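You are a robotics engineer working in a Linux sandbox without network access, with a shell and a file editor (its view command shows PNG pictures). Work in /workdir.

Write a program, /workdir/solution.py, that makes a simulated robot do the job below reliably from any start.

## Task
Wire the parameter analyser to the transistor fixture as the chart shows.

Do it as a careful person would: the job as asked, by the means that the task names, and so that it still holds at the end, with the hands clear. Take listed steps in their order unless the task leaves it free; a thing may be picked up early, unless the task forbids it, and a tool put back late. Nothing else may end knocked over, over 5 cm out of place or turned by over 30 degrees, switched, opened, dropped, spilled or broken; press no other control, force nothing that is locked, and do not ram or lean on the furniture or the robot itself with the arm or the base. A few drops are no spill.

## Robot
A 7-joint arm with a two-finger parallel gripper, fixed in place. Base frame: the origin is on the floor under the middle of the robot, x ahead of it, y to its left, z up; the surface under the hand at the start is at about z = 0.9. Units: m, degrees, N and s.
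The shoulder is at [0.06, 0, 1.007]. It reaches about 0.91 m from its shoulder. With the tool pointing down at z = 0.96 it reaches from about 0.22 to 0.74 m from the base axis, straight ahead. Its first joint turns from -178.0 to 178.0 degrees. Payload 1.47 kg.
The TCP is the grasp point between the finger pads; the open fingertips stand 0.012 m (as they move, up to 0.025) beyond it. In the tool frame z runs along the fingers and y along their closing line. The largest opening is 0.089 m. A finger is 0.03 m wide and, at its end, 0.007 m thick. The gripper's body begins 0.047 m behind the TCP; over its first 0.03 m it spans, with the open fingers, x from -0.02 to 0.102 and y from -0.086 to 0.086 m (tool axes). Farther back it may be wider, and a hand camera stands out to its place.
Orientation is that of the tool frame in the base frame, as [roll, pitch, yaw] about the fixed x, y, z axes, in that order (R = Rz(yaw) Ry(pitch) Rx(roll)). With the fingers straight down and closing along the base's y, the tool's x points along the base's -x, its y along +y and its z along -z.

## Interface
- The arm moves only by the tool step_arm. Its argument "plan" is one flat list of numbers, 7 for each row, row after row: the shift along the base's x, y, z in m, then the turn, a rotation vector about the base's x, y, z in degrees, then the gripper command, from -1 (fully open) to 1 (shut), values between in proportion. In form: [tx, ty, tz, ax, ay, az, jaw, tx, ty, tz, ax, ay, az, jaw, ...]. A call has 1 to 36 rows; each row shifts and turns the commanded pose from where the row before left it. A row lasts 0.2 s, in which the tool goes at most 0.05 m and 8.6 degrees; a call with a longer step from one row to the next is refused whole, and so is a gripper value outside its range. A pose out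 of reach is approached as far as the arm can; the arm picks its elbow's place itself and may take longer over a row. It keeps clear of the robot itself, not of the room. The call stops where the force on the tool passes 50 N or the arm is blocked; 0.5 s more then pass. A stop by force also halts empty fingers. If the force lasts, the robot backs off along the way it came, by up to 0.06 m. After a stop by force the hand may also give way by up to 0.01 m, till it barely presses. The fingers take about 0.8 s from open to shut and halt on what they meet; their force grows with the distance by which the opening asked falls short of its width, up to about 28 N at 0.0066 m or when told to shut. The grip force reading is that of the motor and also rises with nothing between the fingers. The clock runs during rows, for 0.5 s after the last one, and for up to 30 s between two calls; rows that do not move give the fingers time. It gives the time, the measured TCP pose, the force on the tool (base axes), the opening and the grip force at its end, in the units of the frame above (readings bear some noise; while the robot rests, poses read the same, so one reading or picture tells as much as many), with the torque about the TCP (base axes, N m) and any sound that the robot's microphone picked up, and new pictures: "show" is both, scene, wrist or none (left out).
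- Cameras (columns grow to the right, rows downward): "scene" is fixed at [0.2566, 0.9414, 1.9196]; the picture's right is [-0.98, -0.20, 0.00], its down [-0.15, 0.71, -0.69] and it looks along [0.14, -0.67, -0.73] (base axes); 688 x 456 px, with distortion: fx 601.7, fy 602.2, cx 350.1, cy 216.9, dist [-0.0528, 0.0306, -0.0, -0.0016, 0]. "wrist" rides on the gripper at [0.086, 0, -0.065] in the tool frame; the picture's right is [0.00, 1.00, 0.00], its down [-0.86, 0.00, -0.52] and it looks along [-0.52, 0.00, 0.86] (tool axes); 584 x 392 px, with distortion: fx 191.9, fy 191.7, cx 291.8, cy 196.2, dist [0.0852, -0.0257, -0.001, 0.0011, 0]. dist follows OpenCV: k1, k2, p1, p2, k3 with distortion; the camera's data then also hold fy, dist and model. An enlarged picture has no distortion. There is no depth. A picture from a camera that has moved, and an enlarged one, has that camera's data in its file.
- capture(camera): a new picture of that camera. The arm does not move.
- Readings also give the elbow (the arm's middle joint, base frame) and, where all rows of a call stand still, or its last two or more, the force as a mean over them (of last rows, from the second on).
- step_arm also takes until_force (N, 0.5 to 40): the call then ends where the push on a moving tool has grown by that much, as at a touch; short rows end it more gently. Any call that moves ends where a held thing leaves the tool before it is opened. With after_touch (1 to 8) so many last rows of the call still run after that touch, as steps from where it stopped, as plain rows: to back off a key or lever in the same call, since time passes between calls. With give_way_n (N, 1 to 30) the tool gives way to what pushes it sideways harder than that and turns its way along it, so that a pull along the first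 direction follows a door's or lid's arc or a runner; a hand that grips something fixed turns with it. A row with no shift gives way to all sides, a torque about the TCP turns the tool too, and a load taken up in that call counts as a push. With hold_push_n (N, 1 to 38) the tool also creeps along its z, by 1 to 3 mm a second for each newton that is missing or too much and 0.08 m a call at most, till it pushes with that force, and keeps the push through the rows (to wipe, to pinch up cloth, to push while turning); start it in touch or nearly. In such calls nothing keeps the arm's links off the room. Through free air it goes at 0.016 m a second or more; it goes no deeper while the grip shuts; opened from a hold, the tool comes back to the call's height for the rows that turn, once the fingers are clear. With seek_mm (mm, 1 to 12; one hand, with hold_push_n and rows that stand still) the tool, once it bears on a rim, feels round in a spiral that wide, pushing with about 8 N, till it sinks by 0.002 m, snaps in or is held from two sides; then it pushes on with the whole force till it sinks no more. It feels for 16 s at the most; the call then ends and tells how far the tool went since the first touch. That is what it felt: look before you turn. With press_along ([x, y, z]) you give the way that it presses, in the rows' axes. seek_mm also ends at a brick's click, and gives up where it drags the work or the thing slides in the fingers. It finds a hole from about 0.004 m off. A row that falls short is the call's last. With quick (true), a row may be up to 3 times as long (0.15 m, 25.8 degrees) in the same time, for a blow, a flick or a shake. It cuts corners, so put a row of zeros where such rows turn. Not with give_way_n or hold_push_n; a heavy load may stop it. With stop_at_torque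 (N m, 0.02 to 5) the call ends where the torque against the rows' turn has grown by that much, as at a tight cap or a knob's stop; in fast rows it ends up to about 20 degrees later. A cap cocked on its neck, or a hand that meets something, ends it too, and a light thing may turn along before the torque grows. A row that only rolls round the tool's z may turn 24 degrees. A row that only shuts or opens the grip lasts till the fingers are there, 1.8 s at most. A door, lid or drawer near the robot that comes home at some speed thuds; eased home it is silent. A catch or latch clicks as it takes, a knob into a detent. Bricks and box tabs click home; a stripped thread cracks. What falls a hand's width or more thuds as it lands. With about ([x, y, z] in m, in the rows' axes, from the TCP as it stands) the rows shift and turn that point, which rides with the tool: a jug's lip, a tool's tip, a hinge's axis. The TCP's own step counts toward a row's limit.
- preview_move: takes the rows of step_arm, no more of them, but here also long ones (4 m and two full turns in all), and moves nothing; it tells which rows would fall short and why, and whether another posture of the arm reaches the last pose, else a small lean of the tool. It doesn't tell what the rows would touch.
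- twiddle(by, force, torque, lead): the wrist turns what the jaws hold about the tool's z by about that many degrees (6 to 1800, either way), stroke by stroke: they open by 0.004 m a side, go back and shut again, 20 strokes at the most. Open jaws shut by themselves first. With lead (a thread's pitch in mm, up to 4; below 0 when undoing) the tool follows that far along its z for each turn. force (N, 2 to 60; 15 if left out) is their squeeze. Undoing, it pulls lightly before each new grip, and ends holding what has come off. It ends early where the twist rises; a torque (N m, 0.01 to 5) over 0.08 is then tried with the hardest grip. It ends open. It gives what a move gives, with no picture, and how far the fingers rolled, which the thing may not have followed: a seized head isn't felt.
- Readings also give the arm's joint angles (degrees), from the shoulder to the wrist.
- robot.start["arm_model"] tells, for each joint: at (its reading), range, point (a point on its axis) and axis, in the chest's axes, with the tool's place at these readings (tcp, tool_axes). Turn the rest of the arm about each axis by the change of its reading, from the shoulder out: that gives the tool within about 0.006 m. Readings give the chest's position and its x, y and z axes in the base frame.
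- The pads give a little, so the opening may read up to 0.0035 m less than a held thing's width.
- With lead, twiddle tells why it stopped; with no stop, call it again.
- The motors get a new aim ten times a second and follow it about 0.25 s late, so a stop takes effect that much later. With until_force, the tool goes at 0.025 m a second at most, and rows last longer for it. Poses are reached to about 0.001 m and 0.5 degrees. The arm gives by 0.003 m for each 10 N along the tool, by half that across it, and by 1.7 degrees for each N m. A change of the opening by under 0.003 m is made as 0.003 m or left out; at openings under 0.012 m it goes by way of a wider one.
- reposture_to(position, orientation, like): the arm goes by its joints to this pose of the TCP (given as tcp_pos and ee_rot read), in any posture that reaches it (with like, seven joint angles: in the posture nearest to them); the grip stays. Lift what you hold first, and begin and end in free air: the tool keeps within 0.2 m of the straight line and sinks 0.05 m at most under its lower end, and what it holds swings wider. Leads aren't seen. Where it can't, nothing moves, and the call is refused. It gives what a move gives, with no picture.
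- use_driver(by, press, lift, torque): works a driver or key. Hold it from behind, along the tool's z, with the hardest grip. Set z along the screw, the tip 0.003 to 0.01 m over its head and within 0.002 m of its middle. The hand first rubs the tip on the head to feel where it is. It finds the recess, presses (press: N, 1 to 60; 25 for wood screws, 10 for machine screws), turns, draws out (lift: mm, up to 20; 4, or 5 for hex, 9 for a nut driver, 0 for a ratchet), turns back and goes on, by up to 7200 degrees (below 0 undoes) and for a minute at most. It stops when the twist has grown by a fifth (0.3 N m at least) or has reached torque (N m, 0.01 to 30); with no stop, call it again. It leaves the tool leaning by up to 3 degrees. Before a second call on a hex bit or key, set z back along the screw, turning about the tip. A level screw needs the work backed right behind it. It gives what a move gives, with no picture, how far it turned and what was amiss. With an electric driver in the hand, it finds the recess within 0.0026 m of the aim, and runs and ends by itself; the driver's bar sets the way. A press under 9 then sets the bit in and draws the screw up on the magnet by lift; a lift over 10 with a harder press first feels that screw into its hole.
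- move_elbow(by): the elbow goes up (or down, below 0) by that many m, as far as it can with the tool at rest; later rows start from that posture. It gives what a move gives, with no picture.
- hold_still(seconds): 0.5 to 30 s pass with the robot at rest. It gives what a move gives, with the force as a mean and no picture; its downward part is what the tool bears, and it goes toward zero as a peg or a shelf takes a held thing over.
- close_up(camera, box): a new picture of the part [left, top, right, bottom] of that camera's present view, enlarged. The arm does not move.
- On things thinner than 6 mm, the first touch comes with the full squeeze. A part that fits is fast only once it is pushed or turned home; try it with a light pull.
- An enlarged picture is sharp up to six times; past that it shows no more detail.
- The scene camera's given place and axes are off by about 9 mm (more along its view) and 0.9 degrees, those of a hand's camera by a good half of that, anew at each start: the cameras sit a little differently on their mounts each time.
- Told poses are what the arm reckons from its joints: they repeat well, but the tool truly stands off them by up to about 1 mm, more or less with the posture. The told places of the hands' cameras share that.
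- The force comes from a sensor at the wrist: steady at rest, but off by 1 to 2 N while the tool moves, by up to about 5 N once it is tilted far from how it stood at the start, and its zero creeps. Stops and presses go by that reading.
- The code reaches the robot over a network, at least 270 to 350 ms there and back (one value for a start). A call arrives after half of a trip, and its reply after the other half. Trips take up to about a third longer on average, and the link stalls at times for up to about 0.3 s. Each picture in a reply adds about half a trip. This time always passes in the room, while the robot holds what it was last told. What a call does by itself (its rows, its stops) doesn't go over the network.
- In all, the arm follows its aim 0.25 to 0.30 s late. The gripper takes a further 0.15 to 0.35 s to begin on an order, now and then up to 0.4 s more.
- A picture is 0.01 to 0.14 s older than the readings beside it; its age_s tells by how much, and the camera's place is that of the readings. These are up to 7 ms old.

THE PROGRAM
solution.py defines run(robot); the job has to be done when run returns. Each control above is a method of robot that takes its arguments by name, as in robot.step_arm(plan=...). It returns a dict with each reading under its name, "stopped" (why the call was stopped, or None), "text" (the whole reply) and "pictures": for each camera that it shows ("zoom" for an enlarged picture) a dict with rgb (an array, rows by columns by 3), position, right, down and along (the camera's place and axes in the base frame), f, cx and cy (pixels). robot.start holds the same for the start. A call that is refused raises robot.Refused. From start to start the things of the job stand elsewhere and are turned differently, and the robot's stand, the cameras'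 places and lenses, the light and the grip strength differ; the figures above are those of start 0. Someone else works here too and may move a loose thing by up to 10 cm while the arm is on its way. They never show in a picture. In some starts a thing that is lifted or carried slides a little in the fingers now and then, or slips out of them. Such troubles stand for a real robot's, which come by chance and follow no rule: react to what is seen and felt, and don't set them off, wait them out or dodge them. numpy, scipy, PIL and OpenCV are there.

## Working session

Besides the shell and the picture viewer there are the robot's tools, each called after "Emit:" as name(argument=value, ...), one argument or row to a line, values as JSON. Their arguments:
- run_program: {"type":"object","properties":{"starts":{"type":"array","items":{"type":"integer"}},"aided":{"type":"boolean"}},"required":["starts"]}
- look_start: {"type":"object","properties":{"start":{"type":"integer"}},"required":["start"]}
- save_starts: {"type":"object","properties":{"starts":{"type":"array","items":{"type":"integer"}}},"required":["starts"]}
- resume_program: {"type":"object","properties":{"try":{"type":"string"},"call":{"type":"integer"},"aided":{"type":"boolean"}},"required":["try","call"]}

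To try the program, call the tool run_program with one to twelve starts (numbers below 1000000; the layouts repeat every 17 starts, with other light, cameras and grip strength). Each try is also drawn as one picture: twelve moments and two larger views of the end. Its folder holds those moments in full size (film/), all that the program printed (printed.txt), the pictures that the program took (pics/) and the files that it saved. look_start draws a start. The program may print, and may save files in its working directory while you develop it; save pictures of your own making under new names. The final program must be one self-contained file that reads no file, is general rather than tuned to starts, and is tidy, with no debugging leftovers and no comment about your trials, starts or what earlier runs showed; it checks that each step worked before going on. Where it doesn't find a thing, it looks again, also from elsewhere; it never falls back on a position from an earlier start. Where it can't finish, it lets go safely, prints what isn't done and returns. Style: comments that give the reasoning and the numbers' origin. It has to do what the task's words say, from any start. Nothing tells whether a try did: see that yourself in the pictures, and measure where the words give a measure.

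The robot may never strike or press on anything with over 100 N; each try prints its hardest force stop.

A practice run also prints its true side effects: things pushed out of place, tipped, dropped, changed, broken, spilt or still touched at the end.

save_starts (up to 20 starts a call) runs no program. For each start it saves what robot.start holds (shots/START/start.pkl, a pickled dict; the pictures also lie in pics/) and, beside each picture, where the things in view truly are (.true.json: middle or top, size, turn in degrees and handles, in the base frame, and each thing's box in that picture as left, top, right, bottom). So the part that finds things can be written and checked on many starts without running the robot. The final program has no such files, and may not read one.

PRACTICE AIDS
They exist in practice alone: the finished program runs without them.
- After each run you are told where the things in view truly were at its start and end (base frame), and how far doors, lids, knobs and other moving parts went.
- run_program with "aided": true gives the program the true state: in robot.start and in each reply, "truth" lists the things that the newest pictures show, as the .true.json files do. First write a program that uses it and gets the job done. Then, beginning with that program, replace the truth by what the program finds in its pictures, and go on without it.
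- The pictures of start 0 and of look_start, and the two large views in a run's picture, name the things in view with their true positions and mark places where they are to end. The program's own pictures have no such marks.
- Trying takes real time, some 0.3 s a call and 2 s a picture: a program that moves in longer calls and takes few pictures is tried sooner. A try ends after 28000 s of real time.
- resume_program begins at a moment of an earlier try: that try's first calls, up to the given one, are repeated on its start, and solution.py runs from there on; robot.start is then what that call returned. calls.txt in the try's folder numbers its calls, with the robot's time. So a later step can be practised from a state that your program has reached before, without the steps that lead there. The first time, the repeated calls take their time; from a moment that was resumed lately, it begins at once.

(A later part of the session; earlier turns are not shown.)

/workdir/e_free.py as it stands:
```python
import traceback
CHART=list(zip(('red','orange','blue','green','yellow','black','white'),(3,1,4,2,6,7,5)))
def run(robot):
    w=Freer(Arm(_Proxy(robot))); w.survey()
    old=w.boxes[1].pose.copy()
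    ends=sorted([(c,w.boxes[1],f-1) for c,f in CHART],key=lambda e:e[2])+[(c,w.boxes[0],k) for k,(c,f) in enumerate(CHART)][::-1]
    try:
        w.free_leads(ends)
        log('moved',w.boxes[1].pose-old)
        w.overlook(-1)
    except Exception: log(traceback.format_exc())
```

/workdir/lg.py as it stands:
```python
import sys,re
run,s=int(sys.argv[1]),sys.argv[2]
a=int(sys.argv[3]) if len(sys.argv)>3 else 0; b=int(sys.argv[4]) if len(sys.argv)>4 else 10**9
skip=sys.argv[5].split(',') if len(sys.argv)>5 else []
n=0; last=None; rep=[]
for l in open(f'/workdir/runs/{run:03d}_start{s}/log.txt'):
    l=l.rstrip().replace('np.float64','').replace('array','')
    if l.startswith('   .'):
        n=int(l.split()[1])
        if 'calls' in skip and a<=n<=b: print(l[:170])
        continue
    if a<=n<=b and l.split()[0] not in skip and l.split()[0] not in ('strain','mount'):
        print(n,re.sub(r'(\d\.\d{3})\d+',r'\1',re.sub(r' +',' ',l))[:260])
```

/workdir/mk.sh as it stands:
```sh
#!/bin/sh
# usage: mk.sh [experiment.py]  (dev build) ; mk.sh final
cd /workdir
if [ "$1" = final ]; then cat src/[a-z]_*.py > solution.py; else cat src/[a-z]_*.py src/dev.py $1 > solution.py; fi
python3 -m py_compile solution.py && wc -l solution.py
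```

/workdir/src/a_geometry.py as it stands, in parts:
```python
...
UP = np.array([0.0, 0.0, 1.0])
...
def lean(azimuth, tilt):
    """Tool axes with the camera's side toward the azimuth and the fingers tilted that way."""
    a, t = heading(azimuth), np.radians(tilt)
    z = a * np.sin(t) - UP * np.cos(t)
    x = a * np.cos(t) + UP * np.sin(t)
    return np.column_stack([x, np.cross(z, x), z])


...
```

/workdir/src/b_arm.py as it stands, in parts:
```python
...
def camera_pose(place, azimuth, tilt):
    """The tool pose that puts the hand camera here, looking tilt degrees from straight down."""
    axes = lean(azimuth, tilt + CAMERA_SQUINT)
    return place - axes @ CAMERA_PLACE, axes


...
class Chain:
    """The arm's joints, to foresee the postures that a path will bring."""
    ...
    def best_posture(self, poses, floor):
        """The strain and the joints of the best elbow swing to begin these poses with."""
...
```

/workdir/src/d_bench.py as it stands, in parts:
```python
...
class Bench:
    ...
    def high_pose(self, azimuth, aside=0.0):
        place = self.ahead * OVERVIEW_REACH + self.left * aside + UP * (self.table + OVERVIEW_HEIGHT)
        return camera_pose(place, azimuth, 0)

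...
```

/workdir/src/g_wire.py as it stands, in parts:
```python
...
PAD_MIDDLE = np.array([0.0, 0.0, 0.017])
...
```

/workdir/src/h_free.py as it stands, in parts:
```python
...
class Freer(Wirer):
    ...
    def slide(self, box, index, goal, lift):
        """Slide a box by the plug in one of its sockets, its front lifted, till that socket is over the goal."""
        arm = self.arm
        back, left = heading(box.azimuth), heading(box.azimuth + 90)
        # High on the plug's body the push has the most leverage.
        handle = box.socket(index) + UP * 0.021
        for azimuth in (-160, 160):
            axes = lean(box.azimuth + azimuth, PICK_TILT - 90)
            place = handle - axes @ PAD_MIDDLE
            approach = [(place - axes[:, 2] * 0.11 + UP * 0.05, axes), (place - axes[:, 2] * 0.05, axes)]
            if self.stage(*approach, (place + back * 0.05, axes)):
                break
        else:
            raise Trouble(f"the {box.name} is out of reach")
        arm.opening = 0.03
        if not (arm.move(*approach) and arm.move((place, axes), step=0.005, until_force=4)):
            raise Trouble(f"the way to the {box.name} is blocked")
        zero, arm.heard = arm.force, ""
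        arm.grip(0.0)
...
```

Emit:
run_program(
  starts=[0,10,11,14],
)

```text
start 0: the program ran to its end; ended at 123 s after 65 calls; force stops 0; side effects: none; picture: runs/026_start0/film.png
truly, at the start (base frame, m): red lead middle [0.335, -0.083, 0.902]; red plug middle [0.328, 0.249, 0.906], turned 1.0 degrees; red plug middle [0.341, -0.415, 0.906], turned -179.0 degrees; orange lead middle [0.477, -0.117, 0.902]; orange plug middle [0.453, 0.214, 0.906], turned 4.0 degrees; orange plug middle [0.498, -0.448, 0.906], turned -176.0 degrees; blue lead middle [0.288, -0.068, 0.902]; blue plug middle [0.29, 0.265, 0.906], turned -1.0 degrees; blue plug middle [0.283, -0.399, 0.906], turned 179.0 degrees; green lead middle [0.396, 0.073, 0.903]; green plug middle [0.355, 0.392, 0.906], turned -11.0 degrees; green plug middle [0.422, -0.252, 0.906], turned -174.0 degrees; yellow lead middle [0.56, 0.053, 0.903]; yellow plug middle [0.582, 0.384, 0.906], turned -3.0 degrees; yellow plug middle [0.546, -0.276, 0.906], turned -178.0 degrees; black lead middle [0.384, -0.002, 0.902]
truly, at the end (base frame, m): red lead middle [0.335, -0.083, 0.902]; red plug middle [0.328, 0.249, 0.906], turned 1.0 degrees; red plug middle [0.341, -0.415, 0.906], turned -179.0 degrees; orange lead middle [0.477, -0.117, 0.902]; orange plug middle [0.453, 0.214, 0.906], turned 4.0 degrees; orange plug middle [0.498, -0.448, 0.906], turned -176.0 degrees; blue lead middle [0.498, 0.001, 0.943]; blue plug middle [0.302, 0.249, 0.907], turned 31.0 degrees; blue plug middle [0.625, -0.21, 0.969], turned 110.0 degrees; green lead middle [0.396, 0.073, 0.903]; green plug middle [0.355, 0.392, 0.906], turned -11.0 degrees; green plug middle [0.422, -0.252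, 0.906], turned -174.0 degrees; yellow lead middle [0.56, 0.053, 0.903]; yellow plug middle [0.582, 0.384, 0.906], turned -3.0 degrees; yellow plug middle [0.546, -0.277, 0.906], turned -178.0 degrees; black lead middle [0.384, -0.002, 0.902]

start 10: the program ran to its end; ended at 121 s after 65 calls; force stops 0; side effects: none; picture: runs/026_start10/film.png
truly, at the start (base frame, m): red lead middle [0.317, 0.044, 0.903]; red plug middle [0.28, 0.374, 0.906], turned 6.0 degrees; red plug middle [0.351, -0.286, 0.906], turned -176.0 degrees; orange lead middle [0.435, -0.097, 0.902]; orange plug middle [0.441, 0.234, 0.906], turned -1.0 degrees; orange plug middle [0.425, -0.429, 0.906], turned 179.0 degrees; blue lead middle [0.331, -0.005, 0.902]; blue plug middle [0.342, 0.315, 0.906], turned 4.0 degrees; blue plug middle [0.307, -0.322, 0.906], turned -172.0 degrees; green lead middle [0.408, 0.008, 0.903]; green plug middle [0.406, 0.339, 0.906], turned 2.0 degrees; green plug middle [0.373, -0.322, 0.907], turned 168.0 degrees; yellow lead middle [0.597, -0.082, 0.902]; yellow plug middle [0.541, 0.245, 0.906], turned 10.0 degrees; yellow plug middle [0.656, -0.409, 0.907], turned -170.0 degrees; black lead middle [0.384, -0.097, 0.902]
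truly, at the end (base frame, m): red lead middle [0.365, 0.054, 0.904]; red plug middle [0.285, 0.363, 0.906], turned 33.0 degrees; red plug middle [0.351, -0.274, 0.906], turned 178.0 degrees; orange lead middle [0.435, -0.097, 0.902]; orange plug middle [0.441, 0.234, 0.906], turned -1.0 degrees; orange plug middle [0.425, -0.429, 0.906], turned 179.0 degrees; blue lead middle [0.491, 0.026, 0.941]; blue plug middle [0.346, 0.304, 0.906], turned 12.0 degrees; blue plug middle [0.614, -0.195, 0.97], turned 111.0 degrees; green lead middle [0.408, 0.008, 0.903]; green plug middle [0.406, 0.339, 0.906], turned 2.0 degrees; green plug middle [0.373, -0.322, 0.907], turned 168.0 degrees; yellow lead middle [0.597, -0.082, 0.902]; yellow plug middle [0.541, 0.245, 0.906], turned 10.0 degrees; yellow plug middle [0.656, -0.409, 0.907], turned -170.0 degrees; black lead middle [0.384, -0.097, 0.902]

start 11: the program ran to its end; ended at 125 s after 64 calls; force stops 0; side effects: none; picture: runs/026_start11/film.png
truly, at the start (base frame, m): red lead middle [0.374, 0.103, 0.902]; red plug middle [0.386, 0.435, 0.906], turned -2.0 degrees; red plug middle [0.362, -0.229, 0.906], turned 178.0 degrees; orange lead middle [0.499, -0.032, 0.902]; orange plug middle [0.494, 0.298, 0.906], turned -7.0 degrees; orange plug middle [0.503, -0.363, 0.906], turned -179.0 degrees; blue lead middle [0.332, 0.026, 0.902]; blue plug middle [0.329, 0.358, 0.906], turned 0.0 degrees; blue plug middle [0.332, -0.306, 0.906], turned -180.0 degrees; green lead middle [0.489, 0.058, 0.904]; green plug middle [0.477, 0.387, 0.906], turned -1.0 degrees; green plug middle [0.477, -0.269, 0.906], turned 180.0 degrees; yellow lead middle [0.631, -0.056, 0.902]; yellow plug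 middle [0.597, 0.274, 0.906], turned 6.0 degrees; yellow plug middle [0.668, -0.386, 0.906], turned -174.0 degrees; black lead middle [0.481, 0.111, 0.904]
truly, at the end (base frame, m): red lead middle [0.374, 0.103, 0.902]; red plug middle [0.386, 0.435, 0.906], turned -2.0 degrees; red plug middle [0.362, -0.229, 0.906], turned 178.0 degrees; orange lead middle [0.499, -0.032, 0.902]; orange plug middle [0.494, 0.298, 0.906], turned -7.0 degrees; orange plug middle [0.503, -0.363, 0.906], turned -179.0 degrees; blue lead middle [0.553, 0.074, 0.943]; blue plug middle [0.356, 0.321, 0.906], turned 35.0 degrees; blue plug middle [0.664, -0.143, 0.97], turned 111.0 degrees; green lead middle [0.489, 0.058, 0.904]; green plug middle [0.477, 0.387, 0.906], turned -1.0 degrees; green plug middle [0.477, -0.269, 0.906], turned 180.0 degrees; yellow lead middle [0.631, -0.056, 0.902]; yellow plug middle [0.597, 0.274, 0.906], turned 6.0 degrees; yellow plug middle [0.668, -0.386, 0.906], turned -174.0 degrees; black lead middle [0.481, 0.111, 0.904]

start 14: the program ran to its end; ended at 124 s after 65 calls; force stops 0; side effects: none; picture: runs/026_start14/film.png
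truly, at the start (base frame, m): red lead middle [0.38, 0.038, 0.902]; red plug middle [0.385, 0.371, 0.906], turned -1.0 degrees; red plug middle [0.376, -0.293, 0.906], turned 179.0 degrees; orange lead middle [0.501, -0.05, 0.902]; orange plug middle [0.517, 0.281, 0.906], turned -4.0 degrees; orange plug middle [0.483, -0.382, 0.906], turned 177.0 degrees; blue lead middle [0.347, -0.003, 0.902]; blue plug middle [0.346, 0.329, 0.906], turned 0.0 degrees; blue plug middle [0.344, -0.335, 0.906], turned 180.0 degrees; green lead middle [0.487, 0.116, 0.902]; green plug middle [0.521, 0.446, 0.906], turned -4.0 degrees; green plug middle [0.453, -0.214, 0.906], turned 174.0 degrees; yellow lead middle [0.65, -0.013, 0.902]; yellow plug middle [0.596, 0.314, 0.906], turned 10.0 degrees; yellow plug middle [0.706, -0.341, 0.908], turned -171.0 degrees; black lead middle [0.464, 0.043, 0.902]
truly, at the end (base frame, m): red lead middle [0.38, 0.038, 0.902]; red plug middle [0.385, 0.371, 0.906], turned -1.0 degrees; red plug middle [0.376, -0.293, 0.906], turned 179.0 degrees; orange lead middle [0.501, -0.05, 0.902]; orange plug middle [0.517, 0.281, 0.906], turned -4.0 degrees; orange plug middle [0.483, -0.382, 0.906], turned 177.0 degrees; blue lead middle [0.552, 0.074, 0.942]; blue plug middle [0.356, 0.322, 0.907], turned 32.0 degrees; blue plug middle [0.664, -0.142, 0.969], turned 109.0 degrees; green lead middle [0.487, 0.116, 0.902]; green plug middle [0.521, 0.446, 0.906], turned -4.0 degrees; green plug middle [0.453, -0.214, 0.906], turned 174.0 degrees; yellow lead middle [0.65, -0.013, 0.902]; yellow plug middle [0.596, 0.314, 0.906], turned 10.0 degrees; yellow plug middle [0.706, -0.341, 0.908], turned -171.0 degrees; black lead middle [0.464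, 0.043, 0.902]
```

```bash
cd /workdir && python3 lg.py 26 0 18 999 rough,others,close,landed,take,tip,boxes,calls | tail -22
```

```text
   . 52 step 103.6 [0.6042, -0.2173, 0.988] F [-0.1, 0.0, -0.1] w 0.024 q [74, -35, -95, 120, -11, 27, 137]
   . 53 step 105.9 [0.5365, -0.2403, 1.1589] F [-0.1, -0.4, -0.2] w 0.024 q [50, -35, -68, 107, -7, 54, 139]
53 TROUBLE the fixture is out of reach
   . 54 step 107.5 [0.5366, -0.2405, 1.1587] F [-0.2, -0.4, -0.2] w 0.0348 q [50, -35, -68, 107, -7, 54, 139]
   . 55 step 108.5 [0.5366, -0.2405, 1.1587] F [-0.1, -0.2, -0.2] w 0.0348 q [50, -35, -68, 107, -7, 54, 139]
55 ===== free white
55 TROUBLE the fixture is out of reach
   . 56 step 110.1 [0.5366, -0.2405, 1.1587] F [-0.3, -0.5, -0.3] w 0.046 q [50, -35, -68, 107, -7, 54, 139]
   . 57 step 111.2 [0.5366, -0.2405, 1.1587] F [-0.2, -0.2, -0.2] w 0.046 q [50, -35, -68, 107, -7, 54, 139]
57 ===== free white
57 TROUBLE the fixture is out of reach
   . 58 step 112.7 [0.5366, -0.2405, 1.1587] F [0.0, -0.3, -0.2] w 0.0568 q [50, -35, -68, 107, -7, 54, 139]
   . 59 step 113.8 [0.5366, -0.2405, 1.1587] F [-0.3, -0.4, 0.1] w 0.0568 q [50, -35, -68, 107, -7, 54, 139]
59 ===== free white
59 TROUBLE the fixture is out of reach
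   . 60 step 115.3 [0.5366, -0.2405, 1.1587] F [-0.4, -0.3, -0.2] w 0.068 q [50, -35, -68, 107, -7, 54, 139]
   . 61 step 116.4 [0.5366, -0.2405, 1.1587] F [0.2, -0.3, 0.0] w 0.068 q [50, -35, -68, 107, -7, 54, 139]
61 moved [0. 0. 0. 0. 0.]
   . 62 repo 120.2 [0.3797, -0.0007, 1.2599] F [-0.1, -0.2, 0.1] w 0.068 q [0, -45, 0, 117, 0, 77, 0]
   . 63 step 121.9 [0.3801, -0.0018, 1.2609] F [-0.3, -0.2, -0.3] w 0.0124 q [0, -45, 0, 116, 0, 77, 0]
   . 64 capture wrist
   . 65 close_up wrist
```

```bash
cd /workdir && python3 - <<'E'
p='/workdir/src/h_free.py'; t=open(p).read()
t=t.replace('''            approach = [(place - axes[:, 2] * 0.11 + UP * 0.05, axes), (place - axes[:, 2] * 0.05, axes)]
''','''            approach = [self.high_pose(box.azimuth + azimuth / 2),
                        (place - axes[:, 2] * 0.11 + UP * 0.05, axes), (place - axes[:, 2] * 0.05, axes)]
''')
open(p,'w').write(t)
E
cat > t2.py <<'E'
from dv import *
st=pickle.load(open('/workdir/shots/0/start.pkl','rb')); ch=Chain(st)
for x,y in ((0.624,-0.209),(0.664,-0.141),(0.6,-0.2),(0.69,-0.14),(0.626,0.13)):
  for azimuth in (-160,160):
    axes=lean(azimuth,-40); place=np.array([x,y,0.977])-axes@PAD_MIDDLE
    hp=camera_pose(np.array([0.42,0,1.36]),azimuth/2,0)
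    ap=[hp,(place-axes[:,2]*0.11+UP*0.05,axes),(place-axes[:,2]*0.05,axes),(place+[0.05,0,0],axes)]
    print(x,y,azimuth,ch.best_posture(ap,0.9))
E
python3 t2.py
```

```text
0.624 -0.209 -160 (0.05, array([ 26.3925, -12.3801,   2.0324,  85.9064, -31.8777, 113.5846,  97.1744]))
0.624 -0.209 160 (0.1, array([ 48.3821, -27.5206, -50.3817,  87.9816,  10.0212, 104.2187, -76.6878]))
0.664 -0.141 -160 (np.float64(0.10943722744030737), array([  1.2273, -13.6876,  21.4513,  86.5162, -27.3485, 110.8102,  93.0065]))
0.664 -0.141 160 (0.1, array([ 48.3821, -27.5206, -50.3817,  87.9816,  10.0212, 104.2187, -76.6878]))
0.6 -0.2 -160 (0.05, array([ 26.3925, -12.3801,   2.0324,  85.9064, -31.8777, 113.5846,  97.1744]))
0.6 -0.2 160 (0.1, array([ 48.3821, -27.5206, -50.3817,  87.9816,  10.0212, 104.2187, -76.6878]))
0.69 -0.14 -160 (0.0, array([  1.2273, -13.6876,  21.4513,  86.5162, -27.3485, 110.8102,  93.0065]))
0.69 -0.14 160 (np.float64(0.1391151640475833), array([ 48.3821, -27.5206, -50.3817,  87.9816,  10.0212, 104.2187, -76.6878]))
0.626 0.13 -160 (np.float64(0.49442411801973896), array([  1.2273, -13.6876,  21.4513,  86.5162, -27.3485, 110.8102,  93.0065]))
0.626 0.13 160 (0.0, array([ -1.2404, -13.641 , -21.5144,  86.4712,  27.3473, 110.8282, -93.0432]))
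```

```bash
cd /workdir && ./mk.sh e_free.py
```

```text
1366 solution.py
```

Emit:
run_program(
  starts=[0,10,11,14],
)

```text
start 0: the program ran to its end; ended at 464 s after 261 calls; force stops 0; side effects: none; picture: runs/027_start0/film.png
truly, at the start (base frame, m): red lead middle [0.335, -0.083, 0.902]; red plug middle [0.328, 0.249, 0.906], turned 1.0 degrees; red plug middle [0.341, -0.415, 0.906], turned -179.0 degrees; orange lead middle [0.477, -0.117, 0.902]; orange plug middle [0.453, 0.214, 0.906], turned 4.0 degrees; orange plug middle [0.498, -0.448, 0.906], turned -176.0 degrees; blue lead middle [0.288, -0.068, 0.902]; blue plug middle [0.29, 0.265, 0.906], turned -1.0 degrees; blue plug middle [0.283, -0.399, 0.906], turned 179.0 degrees; green lead middle [0.396, 0.073, 0.903]; green plug middle [0.355, 0.392, 0.906], turned -11.0 degrees; green plug middle [0.422, -0.252, 0.906], turned -174.0 degrees; yellow lead middle [0.56, 0.053, 0.903]; yellow plug middle [0.582, 0.384, 0.906], turned -3.0 degrees; yellow plug middle [0.546, -0.276, 0.906], turned -178.0 degrees; black lead middle [0.384, -0.002, 0.902]
truly, at the end (base frame, m): red lead middle [0.335, -0.083, 0.902]; red plug middle [0.328, 0.249, 0.906], turned 1.0 degrees; red plug middle [0.341, -0.415, 0.906], turned -179.0 degrees; orange lead middle [0.477, -0.117, 0.902]; orange plug middle [0.453, 0.214, 0.906], turned 4.0 degrees; orange plug middle [0.498, -0.448, 0.906], turned -176.0 degrees; blue lead middle [0.497, 0.005, 0.938]; blue plug middle [0.297, 0.257, 0.907], turned 27.0 degrees; blue plug middle [0.648, -0.207, 0.971], turned 108.0 degrees; green lead middle [0.396, 0.073, 0.903]; green plug middle [0.355, 0.392, 0.906], turned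 -11.0 degrees; green plug middle [0.422, -0.252, 0.906], turned -174.0 degrees; yellow lead middle [0.557, 0.053, 0.903]; yellow plug middle [0.582, 0.384, 0.906], turned -3.0 degrees; yellow plug middle [0.539, -0.277, 0.906], turned 177.0 degrees; black lead middle [0.384, -0.002, 0.902]

start 10: the program ran to its end; ended at 346 s after 197 calls; force stops 0; side effects: none; picture: runs/027_start10/film.png
truly, at the start (base frame, m): red lead middle [0.317, 0.044, 0.903]; red plug middle [0.28, 0.374, 0.906], turned 6.0 degrees; red plug middle [0.351, -0.286, 0.906], turned -176.0 degrees; orange lead middle [0.435, -0.097, 0.902]; orange plug middle [0.441, 0.234, 0.906], turned -1.0 degrees; orange plug middle [0.425, -0.429, 0.906], turned 179.0 degrees; blue lead middle [0.331, -0.005, 0.902]; blue plug middle [0.342, 0.315, 0.906], turned 4.0 degrees; blue plug middle [0.307, -0.322, 0.906], turned -172.0 degrees; green lead middle [0.408, 0.008, 0.903]; green plug middle [0.406, 0.339, 0.906], turned 2.0 degrees; green plug middle [0.373, -0.322, 0.907], turned 168.0 degrees; yellow lead middle [0.597, -0.082, 0.902]; yellow plug middle [0.541, 0.245, 0.906], turned 10.0 degrees; yellow plug middle [0.656, -0.409, 0.907], turned -170.0 degrees; black lead middle [0.384, -0.097, 0.902]
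truly, at the end (base frame, m): red lead middle [0.366, 0.053, 0.904]; red plug middle [0.286, 0.361, 0.906], turned 33.0 degrees; red plug middle [0.351, -0.274, 0.906], turned 178.0 degrees; orange lead middle [0.435, -0.097, 0.902]; orange plug middle [0.441, 0.234, 0.906], turned -1.0 degrees; orange plug middle [0.425, -0.429, 0.906], turned 179.0 degrees; blue lead middle [0.497, 0.032, 0.941]; blue plug middle [0.345, 0.303, 0.906], turned 14.0 degrees; blue plug middle [0.593, -0.192, 0.969], turned 105.0 degrees; green lead middle [0.408, 0.008, 0.903]; green plug middle [0.406, 0.339, 0.906], turned 2.0 degrees; green plug middle [0.373, -0.322, 0.907], turned 168.0 degrees; yellow lead middle [0.592, -0.083, 0.903]; yellow plug middle [0.541, 0.245, 0.906], turned 10.0 degrees; yellow plug middle [0.626, -0.406, 0.908], turned -180.0 degrees; black lead middle [0.384, -0.097, 0.902]

start 11: the program ran to its end; ended at 557 s after 316 calls; force stops 0; side effects: none; picture: runs/027_start11/film.png
truly, at the start (base frame, m): red lead middle [0.374, 0.103, 0.902]; red plug middle [0.386, 0.435, 0.906], turned -2.0 degrees; red plug middle [0.362, -0.229, 0.906], turned 178.0 degrees; orange lead middle [0.499, -0.032, 0.902]; orange plug middle [0.494, 0.298, 0.906], turned -7.0 degrees; orange plug middle [0.503, -0.363, 0.906], turned -179.0 degrees; blue lead middle [0.332, 0.026, 0.902]; blue plug middle [0.329, 0.358, 0.906], turned 0.0 degrees; blue plug middle [0.332, -0.306, 0.906], turned -180.0 degrees; green lead middle [0.489, 0.058, 0.904]; green plug middle [0.477, 0.387, 0.906], turned -1.0 degrees; green plug middle [0.477, -0.269, 0.906], turned 180.0 degrees; yellow lead middle [0.631, -0.056, 0.902]; yellow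 plug middle [0.597, 0.274, 0.906], turned 6.0 degrees; yellow plug middle [0.668, -0.386, 0.906], turned -174.0 degrees; black lead middle [0.481, 0.111, 0.904]
truly, at the end (base frame, m): red lead middle [0.374, 0.103, 0.902]; red plug middle [0.386, 0.435, 0.906], turned -2.0 degrees; red plug middle [0.362, -0.229, 0.906], turned 178.0 degrees; orange lead middle [0.499, -0.032, 0.902]; orange plug middle [0.494, 0.298, 0.906], turned -7.0 degrees; orange plug middle [0.503, -0.363, 0.906], turned -179.0 degrees; blue lead middle [0.555, 0.074, 0.937]; blue plug middle [0.354, 0.325, 0.907], turned 35.0 degrees; blue plug middle [0.684, -0.142, 0.971], turned 103.0 degrees; green lead middle [0.489, 0.058, 0.904]; green plug middle [0.477, 0.387, 0.906], turned -1.0 degrees; green plug middle [0.477, -0.269, 0.906], turned 180.0 degrees; yellow lead middle [0.605, -0.052, 0.904]; yellow plug middle [0.597, 0.274, 0.906], turned 6.0 degrees; yellow plug middle [0.531, -0.337, 0.909], turned -168.0 degrees; black lead middle [0.481, 0.111, 0.904]

start 14: the program ran to its end; ended at 235 s after 116 calls; force stops 0; side effects: none; picture: runs/027_start14/film.png
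truly, at the start (base frame, m): red lead middle [0.38, 0.038, 0.902]; red plug middle [0.385, 0.371, 0.906], turned -1.0 degrees; red plug middle [0.376, -0.293, 0.906], turned 179.0 degrees; orange lead middle [0.501, -0.05, 0.902]; orange plug middle [0.517, 0.281, 0.906], turned -4.0 degrees; orange plug middle [0.483, -0.382, 0.906], turned 177.0 degrees; blue lead middle [0.347, -0.003, 0.902]; blue plug middle [0.346, 0.329, 0.906], turned 0.0 degrees; blue plug middle [0.344, -0.335, 0.906], turned 180.0 degrees; green lead middle [0.487, 0.116, 0.902]; green plug middle [0.521, 0.446, 0.906], turned -4.0 degrees; green plug middle [0.453, -0.214, 0.906], turned 174.0 degrees; yellow lead middle [0.65, -0.013, 0.902]; yellow plug middle [0.596, 0.314, 0.906], turned 10.0 degrees; yellow plug middle [0.706, -0.341, 0.908], turned -171.0 degrees; black lead middle [0.464, 0.043, 0.902]
truly, at the end (base frame, m): red lead middle [0.38, 0.038, 0.902]; red plug middle [0.385, 0.371, 0.906], turned -1.0 degrees; red plug middle [0.376, -0.293, 0.906], turned 179.0 degrees; orange lead middle [0.501, -0.05, 0.902]; orange plug middle [0.517, 0.281, 0.906], turned -4.0 degrees; orange plug middle [0.483, -0.382, 0.906], turned 177.0 degrees; blue lead middle [0.544, 0.073, 0.944]; blue plug middle [0.354, 0.319, 0.907], turned 32.0 degrees; blue plug middle [0.618, -0.134, 0.969], turned 87.0 degrees; green lead middle [0.487, 0.116, 0.902]; green plug middle [0.521, 0.446, 0.906], turned -4.0 degrees; green plug middle [0.453, -0.214, 0.906], turned 174.0 degrees; yellow lead middle [0.635, -0.015, 0.902]; yellow plug middle [0.596, 0.314, 0.906], turned 10.0 degrees; yellow plug middle [0.639, -0.343, 0.909], turned -176.0 degrees; black lead middle [0.464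, 0.043, 0.902]
```

```bash
cd /workdir && wc -l src/*.py && cat lg.py mk.sh
```

```text
  131 src/a_geometry.py
  204 src/b_arm.py
  183 src/c_boxes.py
  123 src/d_bench.py
   27 src/dev.py
  151 src/e_plugs.py
  248 src/f_handle.py
  141 src/g_wire.py
  147 src/h_free.py
 1355 total
import sys,re
run,s=int(sys.argv[1]),sys.argv[2]
a=int(sys.argv[3]) if len(sys.argv)>3 else 0; b=int(sys.argv[4]) if len(sys.argv)>4 else 10**9
skip=sys.argv[5].split(',') if len(sys.argv)>5 else []
n=0; last=None; rep=[]
for l in open(f'/workdir/runs/{run:03d}_start{s}/log.txt'):
    l=l.rstrip().replace('np.float64','').replace('array','')
    if l.startswith('   .'):
        n=int(l.split()[1])
        if 'calls' in skip and a<=n<=b: print(l[:170])
        continue
    if a<=n<=b and l.split()[0] not in skip and l.split()[0] not in ('strain','mount'):
        print(n,re.sub(r'(\d\.\d{3})\d+',r'\1',re.sub(r' +',' ',l))[:260])
#!/bin/sh
# usage: mk.sh [experiment.py]  (dev build) ; mk.sh final
cd /workdir
if [ "$1" = final ]; then cat src/[a-z]_*.py > solution.py; else cat src/[a-z]_*.py src/dev.py $1 > solution.py; fi
python3 -m py_compile solution.py && wc -l solution.py
```

```bash
cd /workdir && cat src/h_free.py e_free.py src/dev.py
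```

```text
# ---------------------------------------------------------------- a cord that is caught under a box

# The boxes stand on four low feet, this far in from the corners. A cord that runs behind a front
# foot can't be drawn out, since its plug is thicker than the gap under the box. So the box is
# tilted on its rear feet and slid back, and its front feet step over the cord.
FOOT_INSET = 0.02
# The box comes forward first, so that the step ends near its own place and short of the chart.
STEP_FROM, STEP_TO = -0.025, 0.02
# With its sockets raised this far, a box's front feet are 9 mm off the table.
STEP_LIFT = 0.0065
# A 34 N box tilts under this push and about 7 N of lift; a seated plug holds 14 N or more.
TILTING_PUSH, MOST_LIFT = 12.5, 12.0


class Freer(Wirer):
    """Frees a lead that is caught under a box. side is +1 for the left and -1 for the right."""

    def look_beside(self, box, side):
        """The table at this side of a box and the plugs on it."""
        self.go_over()
        patch = self.look_down(box.point(-0.03, side * (BOX_HALF_WIDTH + 0.05)), self.azimuth, 0.11)
        plugs = [plug for colour in COLOURS for plug in find_plugs(patch, colour, 0.001, 0.55)] if patch else []
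        log('beside', [(p.colour, box.local(p.centre)[:2], round(p.azimuth, 1), round(p.score, 2)) for p in plugs])
        return patch, sorted(plugs, key=lambda plug: -plug.score)

    def caught_lead(self, box, side):
        """The colour of a plug at this side of a box whose cord runs under the box, or None."""
        for plug in self.look_beside(box, side)[1]:
            if (box.local(plug.centre)[0] > -BOX_FRONT and box.outside(plug.centre) > 0.012
                    and min(box.outside(plug.point(along)) for along in (-0.06, -0.1, -0.14)) < -0.005):
                return plug.colour
        return None

    def slide(self, box, index, goal, lift):
        """Slide a box by the plug in one of its sockets, its front lifted, till that socket is over the goal."""
        arm = self.arm
        back, left = heading(box.azimuth), heading(box.azimuth + 90)
        # High on the plug's body the push has the most leverage.
        handle = box.socket(index) + UP * 0.021
        for azimuth in (-160, 160):
            axes = lean(box.azimuth + azimuth, PICK_TILT - 90)
            place = handle - axes @ PAD_MIDDLE
            approach = [self.high_pose(box.azimuth + azimuth / 2),
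                        (place - axes[:, 2] * 0.11 + UP * 0.05, axes), (place - axes[:, 2] * 0.05, axes)]
            if self.stage(*approach, (place + back * 0.05, axes)):
                break
        else:
            raise Trouble(f"the {box.name} is out of reach")
        arm.opening = 0.03
        if not (arm.move(*approach) and arm.move((place, axes), step=0.005, until_force=4)):
            raise Trouble(f"the way to the {box.name} is blocked")
        zero, arm.heard = arm.force, ""
        arm.grip(0.0)

        def moved():
            return arm.tcp + arm.tool_axes @ PAD_MIDDLE - handle

        try:
            if not ANY_HOLD[0] < arm.width < ANY_HOLD[1]:
                raise Trouble(f"the plug in the {box.name} was not gripped")
            aim = handle.copy()
            for count in range(1, 26 if lift else 0):
                # Turning the hand ahead of the box makes the grip's own friction help to tilt it.
                push, pull = (zero - arm.force) @ back, (zero - arm.force)[2]
                log('tilt', (moved() * 1000).round(1), round(push, 1), round(pull, 1), arm.heard)
                if moved()[2] > lift:
                    break
                aim += back * np.clip(0.0003 * (TILTING_PUSH - push), -0.001, 0.002) + UP * np.clip(0.0005 * (MOST_LIFT - pull), -0.001, 0.0015)
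                turned = turn(left, min(1.5 * count, 12)) @ axes
                arm.move((aim - turned @ PAD_MIDDLE, turned))
            if moved()[2] < 0.7 * lift or "pop" in arm.heard:
                raise Trouble(f"the {box.name} did not tilt")
            for _ in range(3):
                # Tilted, the handle stands as far back as it has risen.
                missing = (goal - handle - moved()) * [1, 1, 0] + back * moved()[2] * (lift > 0)
                log('slide', (moved() * 1000).round(1), 'missing', (missing * 1000).round(1), (arm.force - zero).round(1), arm.heard)
                if np.linalg.norm(missing) < 0.003 or np.linalg.norm(arm.force - zero) > 30 or "pop" in arm.heard:
                    break
                arm.shift(missing, step=0.003, until_force=15 if lift else 32)
        finally:
            for _ in range(8):
                down = min(max(moved()[2], 0.0), 0.004)
                strain = arm.force - zero
                log('ease', (moved() * 1000).round(1), strain.round(1))
                if down < 0.001 and np.linalg.norm(strain) < 4:
                    break
                grip = arm.place + arm.axes @ PAD_MIDDLE + strain * YIELD * (down < 0.002) - (UP + back) * down * (down >= 0.002)
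                arm.move((grip - axes @ PAD_MIDDLE, axes), step=0.003)
            guess = box.pose + np.r_[moved()[:2], 0, 0, 0]
            arm.grip(0.03)
            arm.move((arm.place - axes[:, 2] * 0.05, axes), (arm.place - axes[:, 2] * 0.11 + UP * 0.09, axes))
            box.pose = guess
            self.overlook(1)

    def snug(self, box, side, colour):
        """Carry the plug beside a box to the front, which brings its cord close behind the feet."""
        patch, plugs = self.look_beside(box, side)
        plug = next((plug for plug in plugs if plug.colour == colour and box.outside(plug.centre) > 0.012), None)
        if not plug or box.local(plug.centre)[0] < -BOX_FRONT - 0.04:
            return
        foot = self.on_table(box.point(FOOT_INSET - BOX_FRONT, side * (BOX_HALF_WIDTH - FOOT_INSET)))
        things = patch.grid[(patch.anything() > 0.6) & (patch.paint(colour) < 0.3)]
        length = np.linalg.norm(self.on_table(plug.centre) - foot)
        places = [foot + heading(box.azimuth + side * angle) * max(length + more, 0.11) for angle in (135, 145, 125, 155) for more in (0.01, 0.03)]
        place = min(places, key=lambda place: (np.linalg.norm((things - place)[:, :2], axis=1) < 0.025).sum() // 20)
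        swing = 0.6 * wrap(azimuth_of(place - foot) - plug.azimuth)
        for grasp in self.plug_grasps(plug, False):
            if self.feasible(grasp, [other for other in plugs if other is not plug], [grasp.pose(0.03), grasp.pose(0.0, place, swing)]):
                self.take(grasp, ANY_HOLD)
                self.carry(grasp.pose(0.03))
                return self.lay_down(grasp, place, swing)
        raise Trouble(f"there is no room to take the {colour} plug beside the {box.name}")

    def lies_in_front(self, box, colour):
        """Whether this cord is seen to pass in front of both of a box's front feet."""
        self.go_over()
        self.face(self.on_table(box.point(-BOX_FRONT, 0.0)), self.azimuth, 20, 0.3)
        grid = level_grid(self.on_table(box.point(-BOX_FRONT - 0.05, 0.0)) + UP * 0.002, box.azimuth, 0.05, BOX_HALF_WIDTH + 0.02, 0.0008)
        patch = Patch([self.arm.look_at(grid[::len(grid) - 1, ::grid.shape[1] - 1])], grid, lambda view, points: box.outside(points) < 0.001)
        found = (patch.paint(colour) > 0.4).any(axis=0)
        across = box.local(grid[0])[:, 1]
        shares = [found[np.abs(across - side * (BOX_HALF_WIDTH - FOOT_INSET)) < 0.02].mean() for side in (1, -1)]
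        log('in front', shares)
        return min(shares) > 0.75

    def free_leads(self, ends):
        """Look at the outer sides of the boxes for a lead that runs under one, and free it."""
        for box, side in zip(self.boxes, (1, -1)):
            colour = self.caught_lead(box, side)
            if not colour:
                continue
            handle = min((end for end in ends if end[1] is box and end[0] != colour), key=lambda end: abs(end[2] - SOCKETS // 2))
            index, home, back = handle[2], box.socket(handle[2]), heading(box.azimuth)
            for _ in range(4):
                log('===== free', colour)
                try:
                    self.wire([handle])
                    self.slide(box, index, home + back * STEP_FROM, 0.0)
                    self.snug(box, side, colour)
                    self.slide(box, index, home + back * STEP_TO, STEP_LIFT)
                    if self.lies_in_front(box, colour):
                        break
                except Trouble as trouble:
                    log('TROUBLE', trouble)
                    self.withdraw()


import traceback
CHART=list(zip(('red','orange','blue','green','yellow','black','white'),(3,1,4,2,6,7,5)))
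def run(robot):
    w=Freer(Arm(_Proxy(robot))); w.survey()
    old=w.boxes[1].pose.copy()
    ends=sorted([(c,w.boxes[1],f-1) for c,f in CHART],key=lambda e:e[2])+[(c,w.boxes[0],k) for k,(c,f) in enumerate(CHART)][::-1]
    try:
        w.free_leads(ends)
        log('moved',w.boxes[1].pose-old)
        w.overlook(-1)
    except Exception: log(traceback.format_exc())


# ---- dev only
_LOG = open('log.txt', 'w')
def log(*a):
    print(*a, file=_LOG, flush=True)
_CALLS = [0]
class _Proxy:
    def __init__(s, robot): s.r = robot; s.start = robot.start; s.Refused = robot.Refused
    def __getattr__(s, name):
        f = getattr(s.r, name)
        def call(**kw):
            _CALLS[0] += 1
            try: r = f(**kw)
            except s.r.Refused as e:
                log('   .', _CALLS[0], name, 'REFUSED', e); raise
            if 'tcp_pos' in r and name not in ('capture', 'close_up'):
                extra=[l for l in r['text'].split('\n') if l.split(':')[0] not in ('t','tcp_pos','ee_rot','wrist_force','moment','gripper_width','grip_force','joint angles','elbow','chest position','chest axes','mean force') and 'joints allow' not in l and not l.startswith('stopped') and 'picture' not in l]
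                log('   .', _CALLS[0], name[:4], r['t'], r['tcp_pos'], 'F', r['wrist_force'], 'w', r['gripper_width'], 'q', [int(v) for v in r['joint angles']], (r['stopped'] or '')[:60], *extra, '[pic]' if r.get('pictures') else '')
            else: log('   .', _CALLS[0], name, kw.get('camera'))
            return r
        return call
np.set_printoptions(precision=4, suppress=True, linewidth=200)
def scene_zoom(w, point, half=150):
    v = View(w.arm.robot.start['pictures']['scene']); u = v.project(point); H, W = v.rgb.shape[:2]; hv = half * H / W
    x = np.clip(u[0], half, W - half); y = np.clip(u[1], hv, H - hv)
    w.arm.robot.close_up(camera='scene', box=[int(x - half), int(y - hv), int(x + half), int(y + hv)])
```

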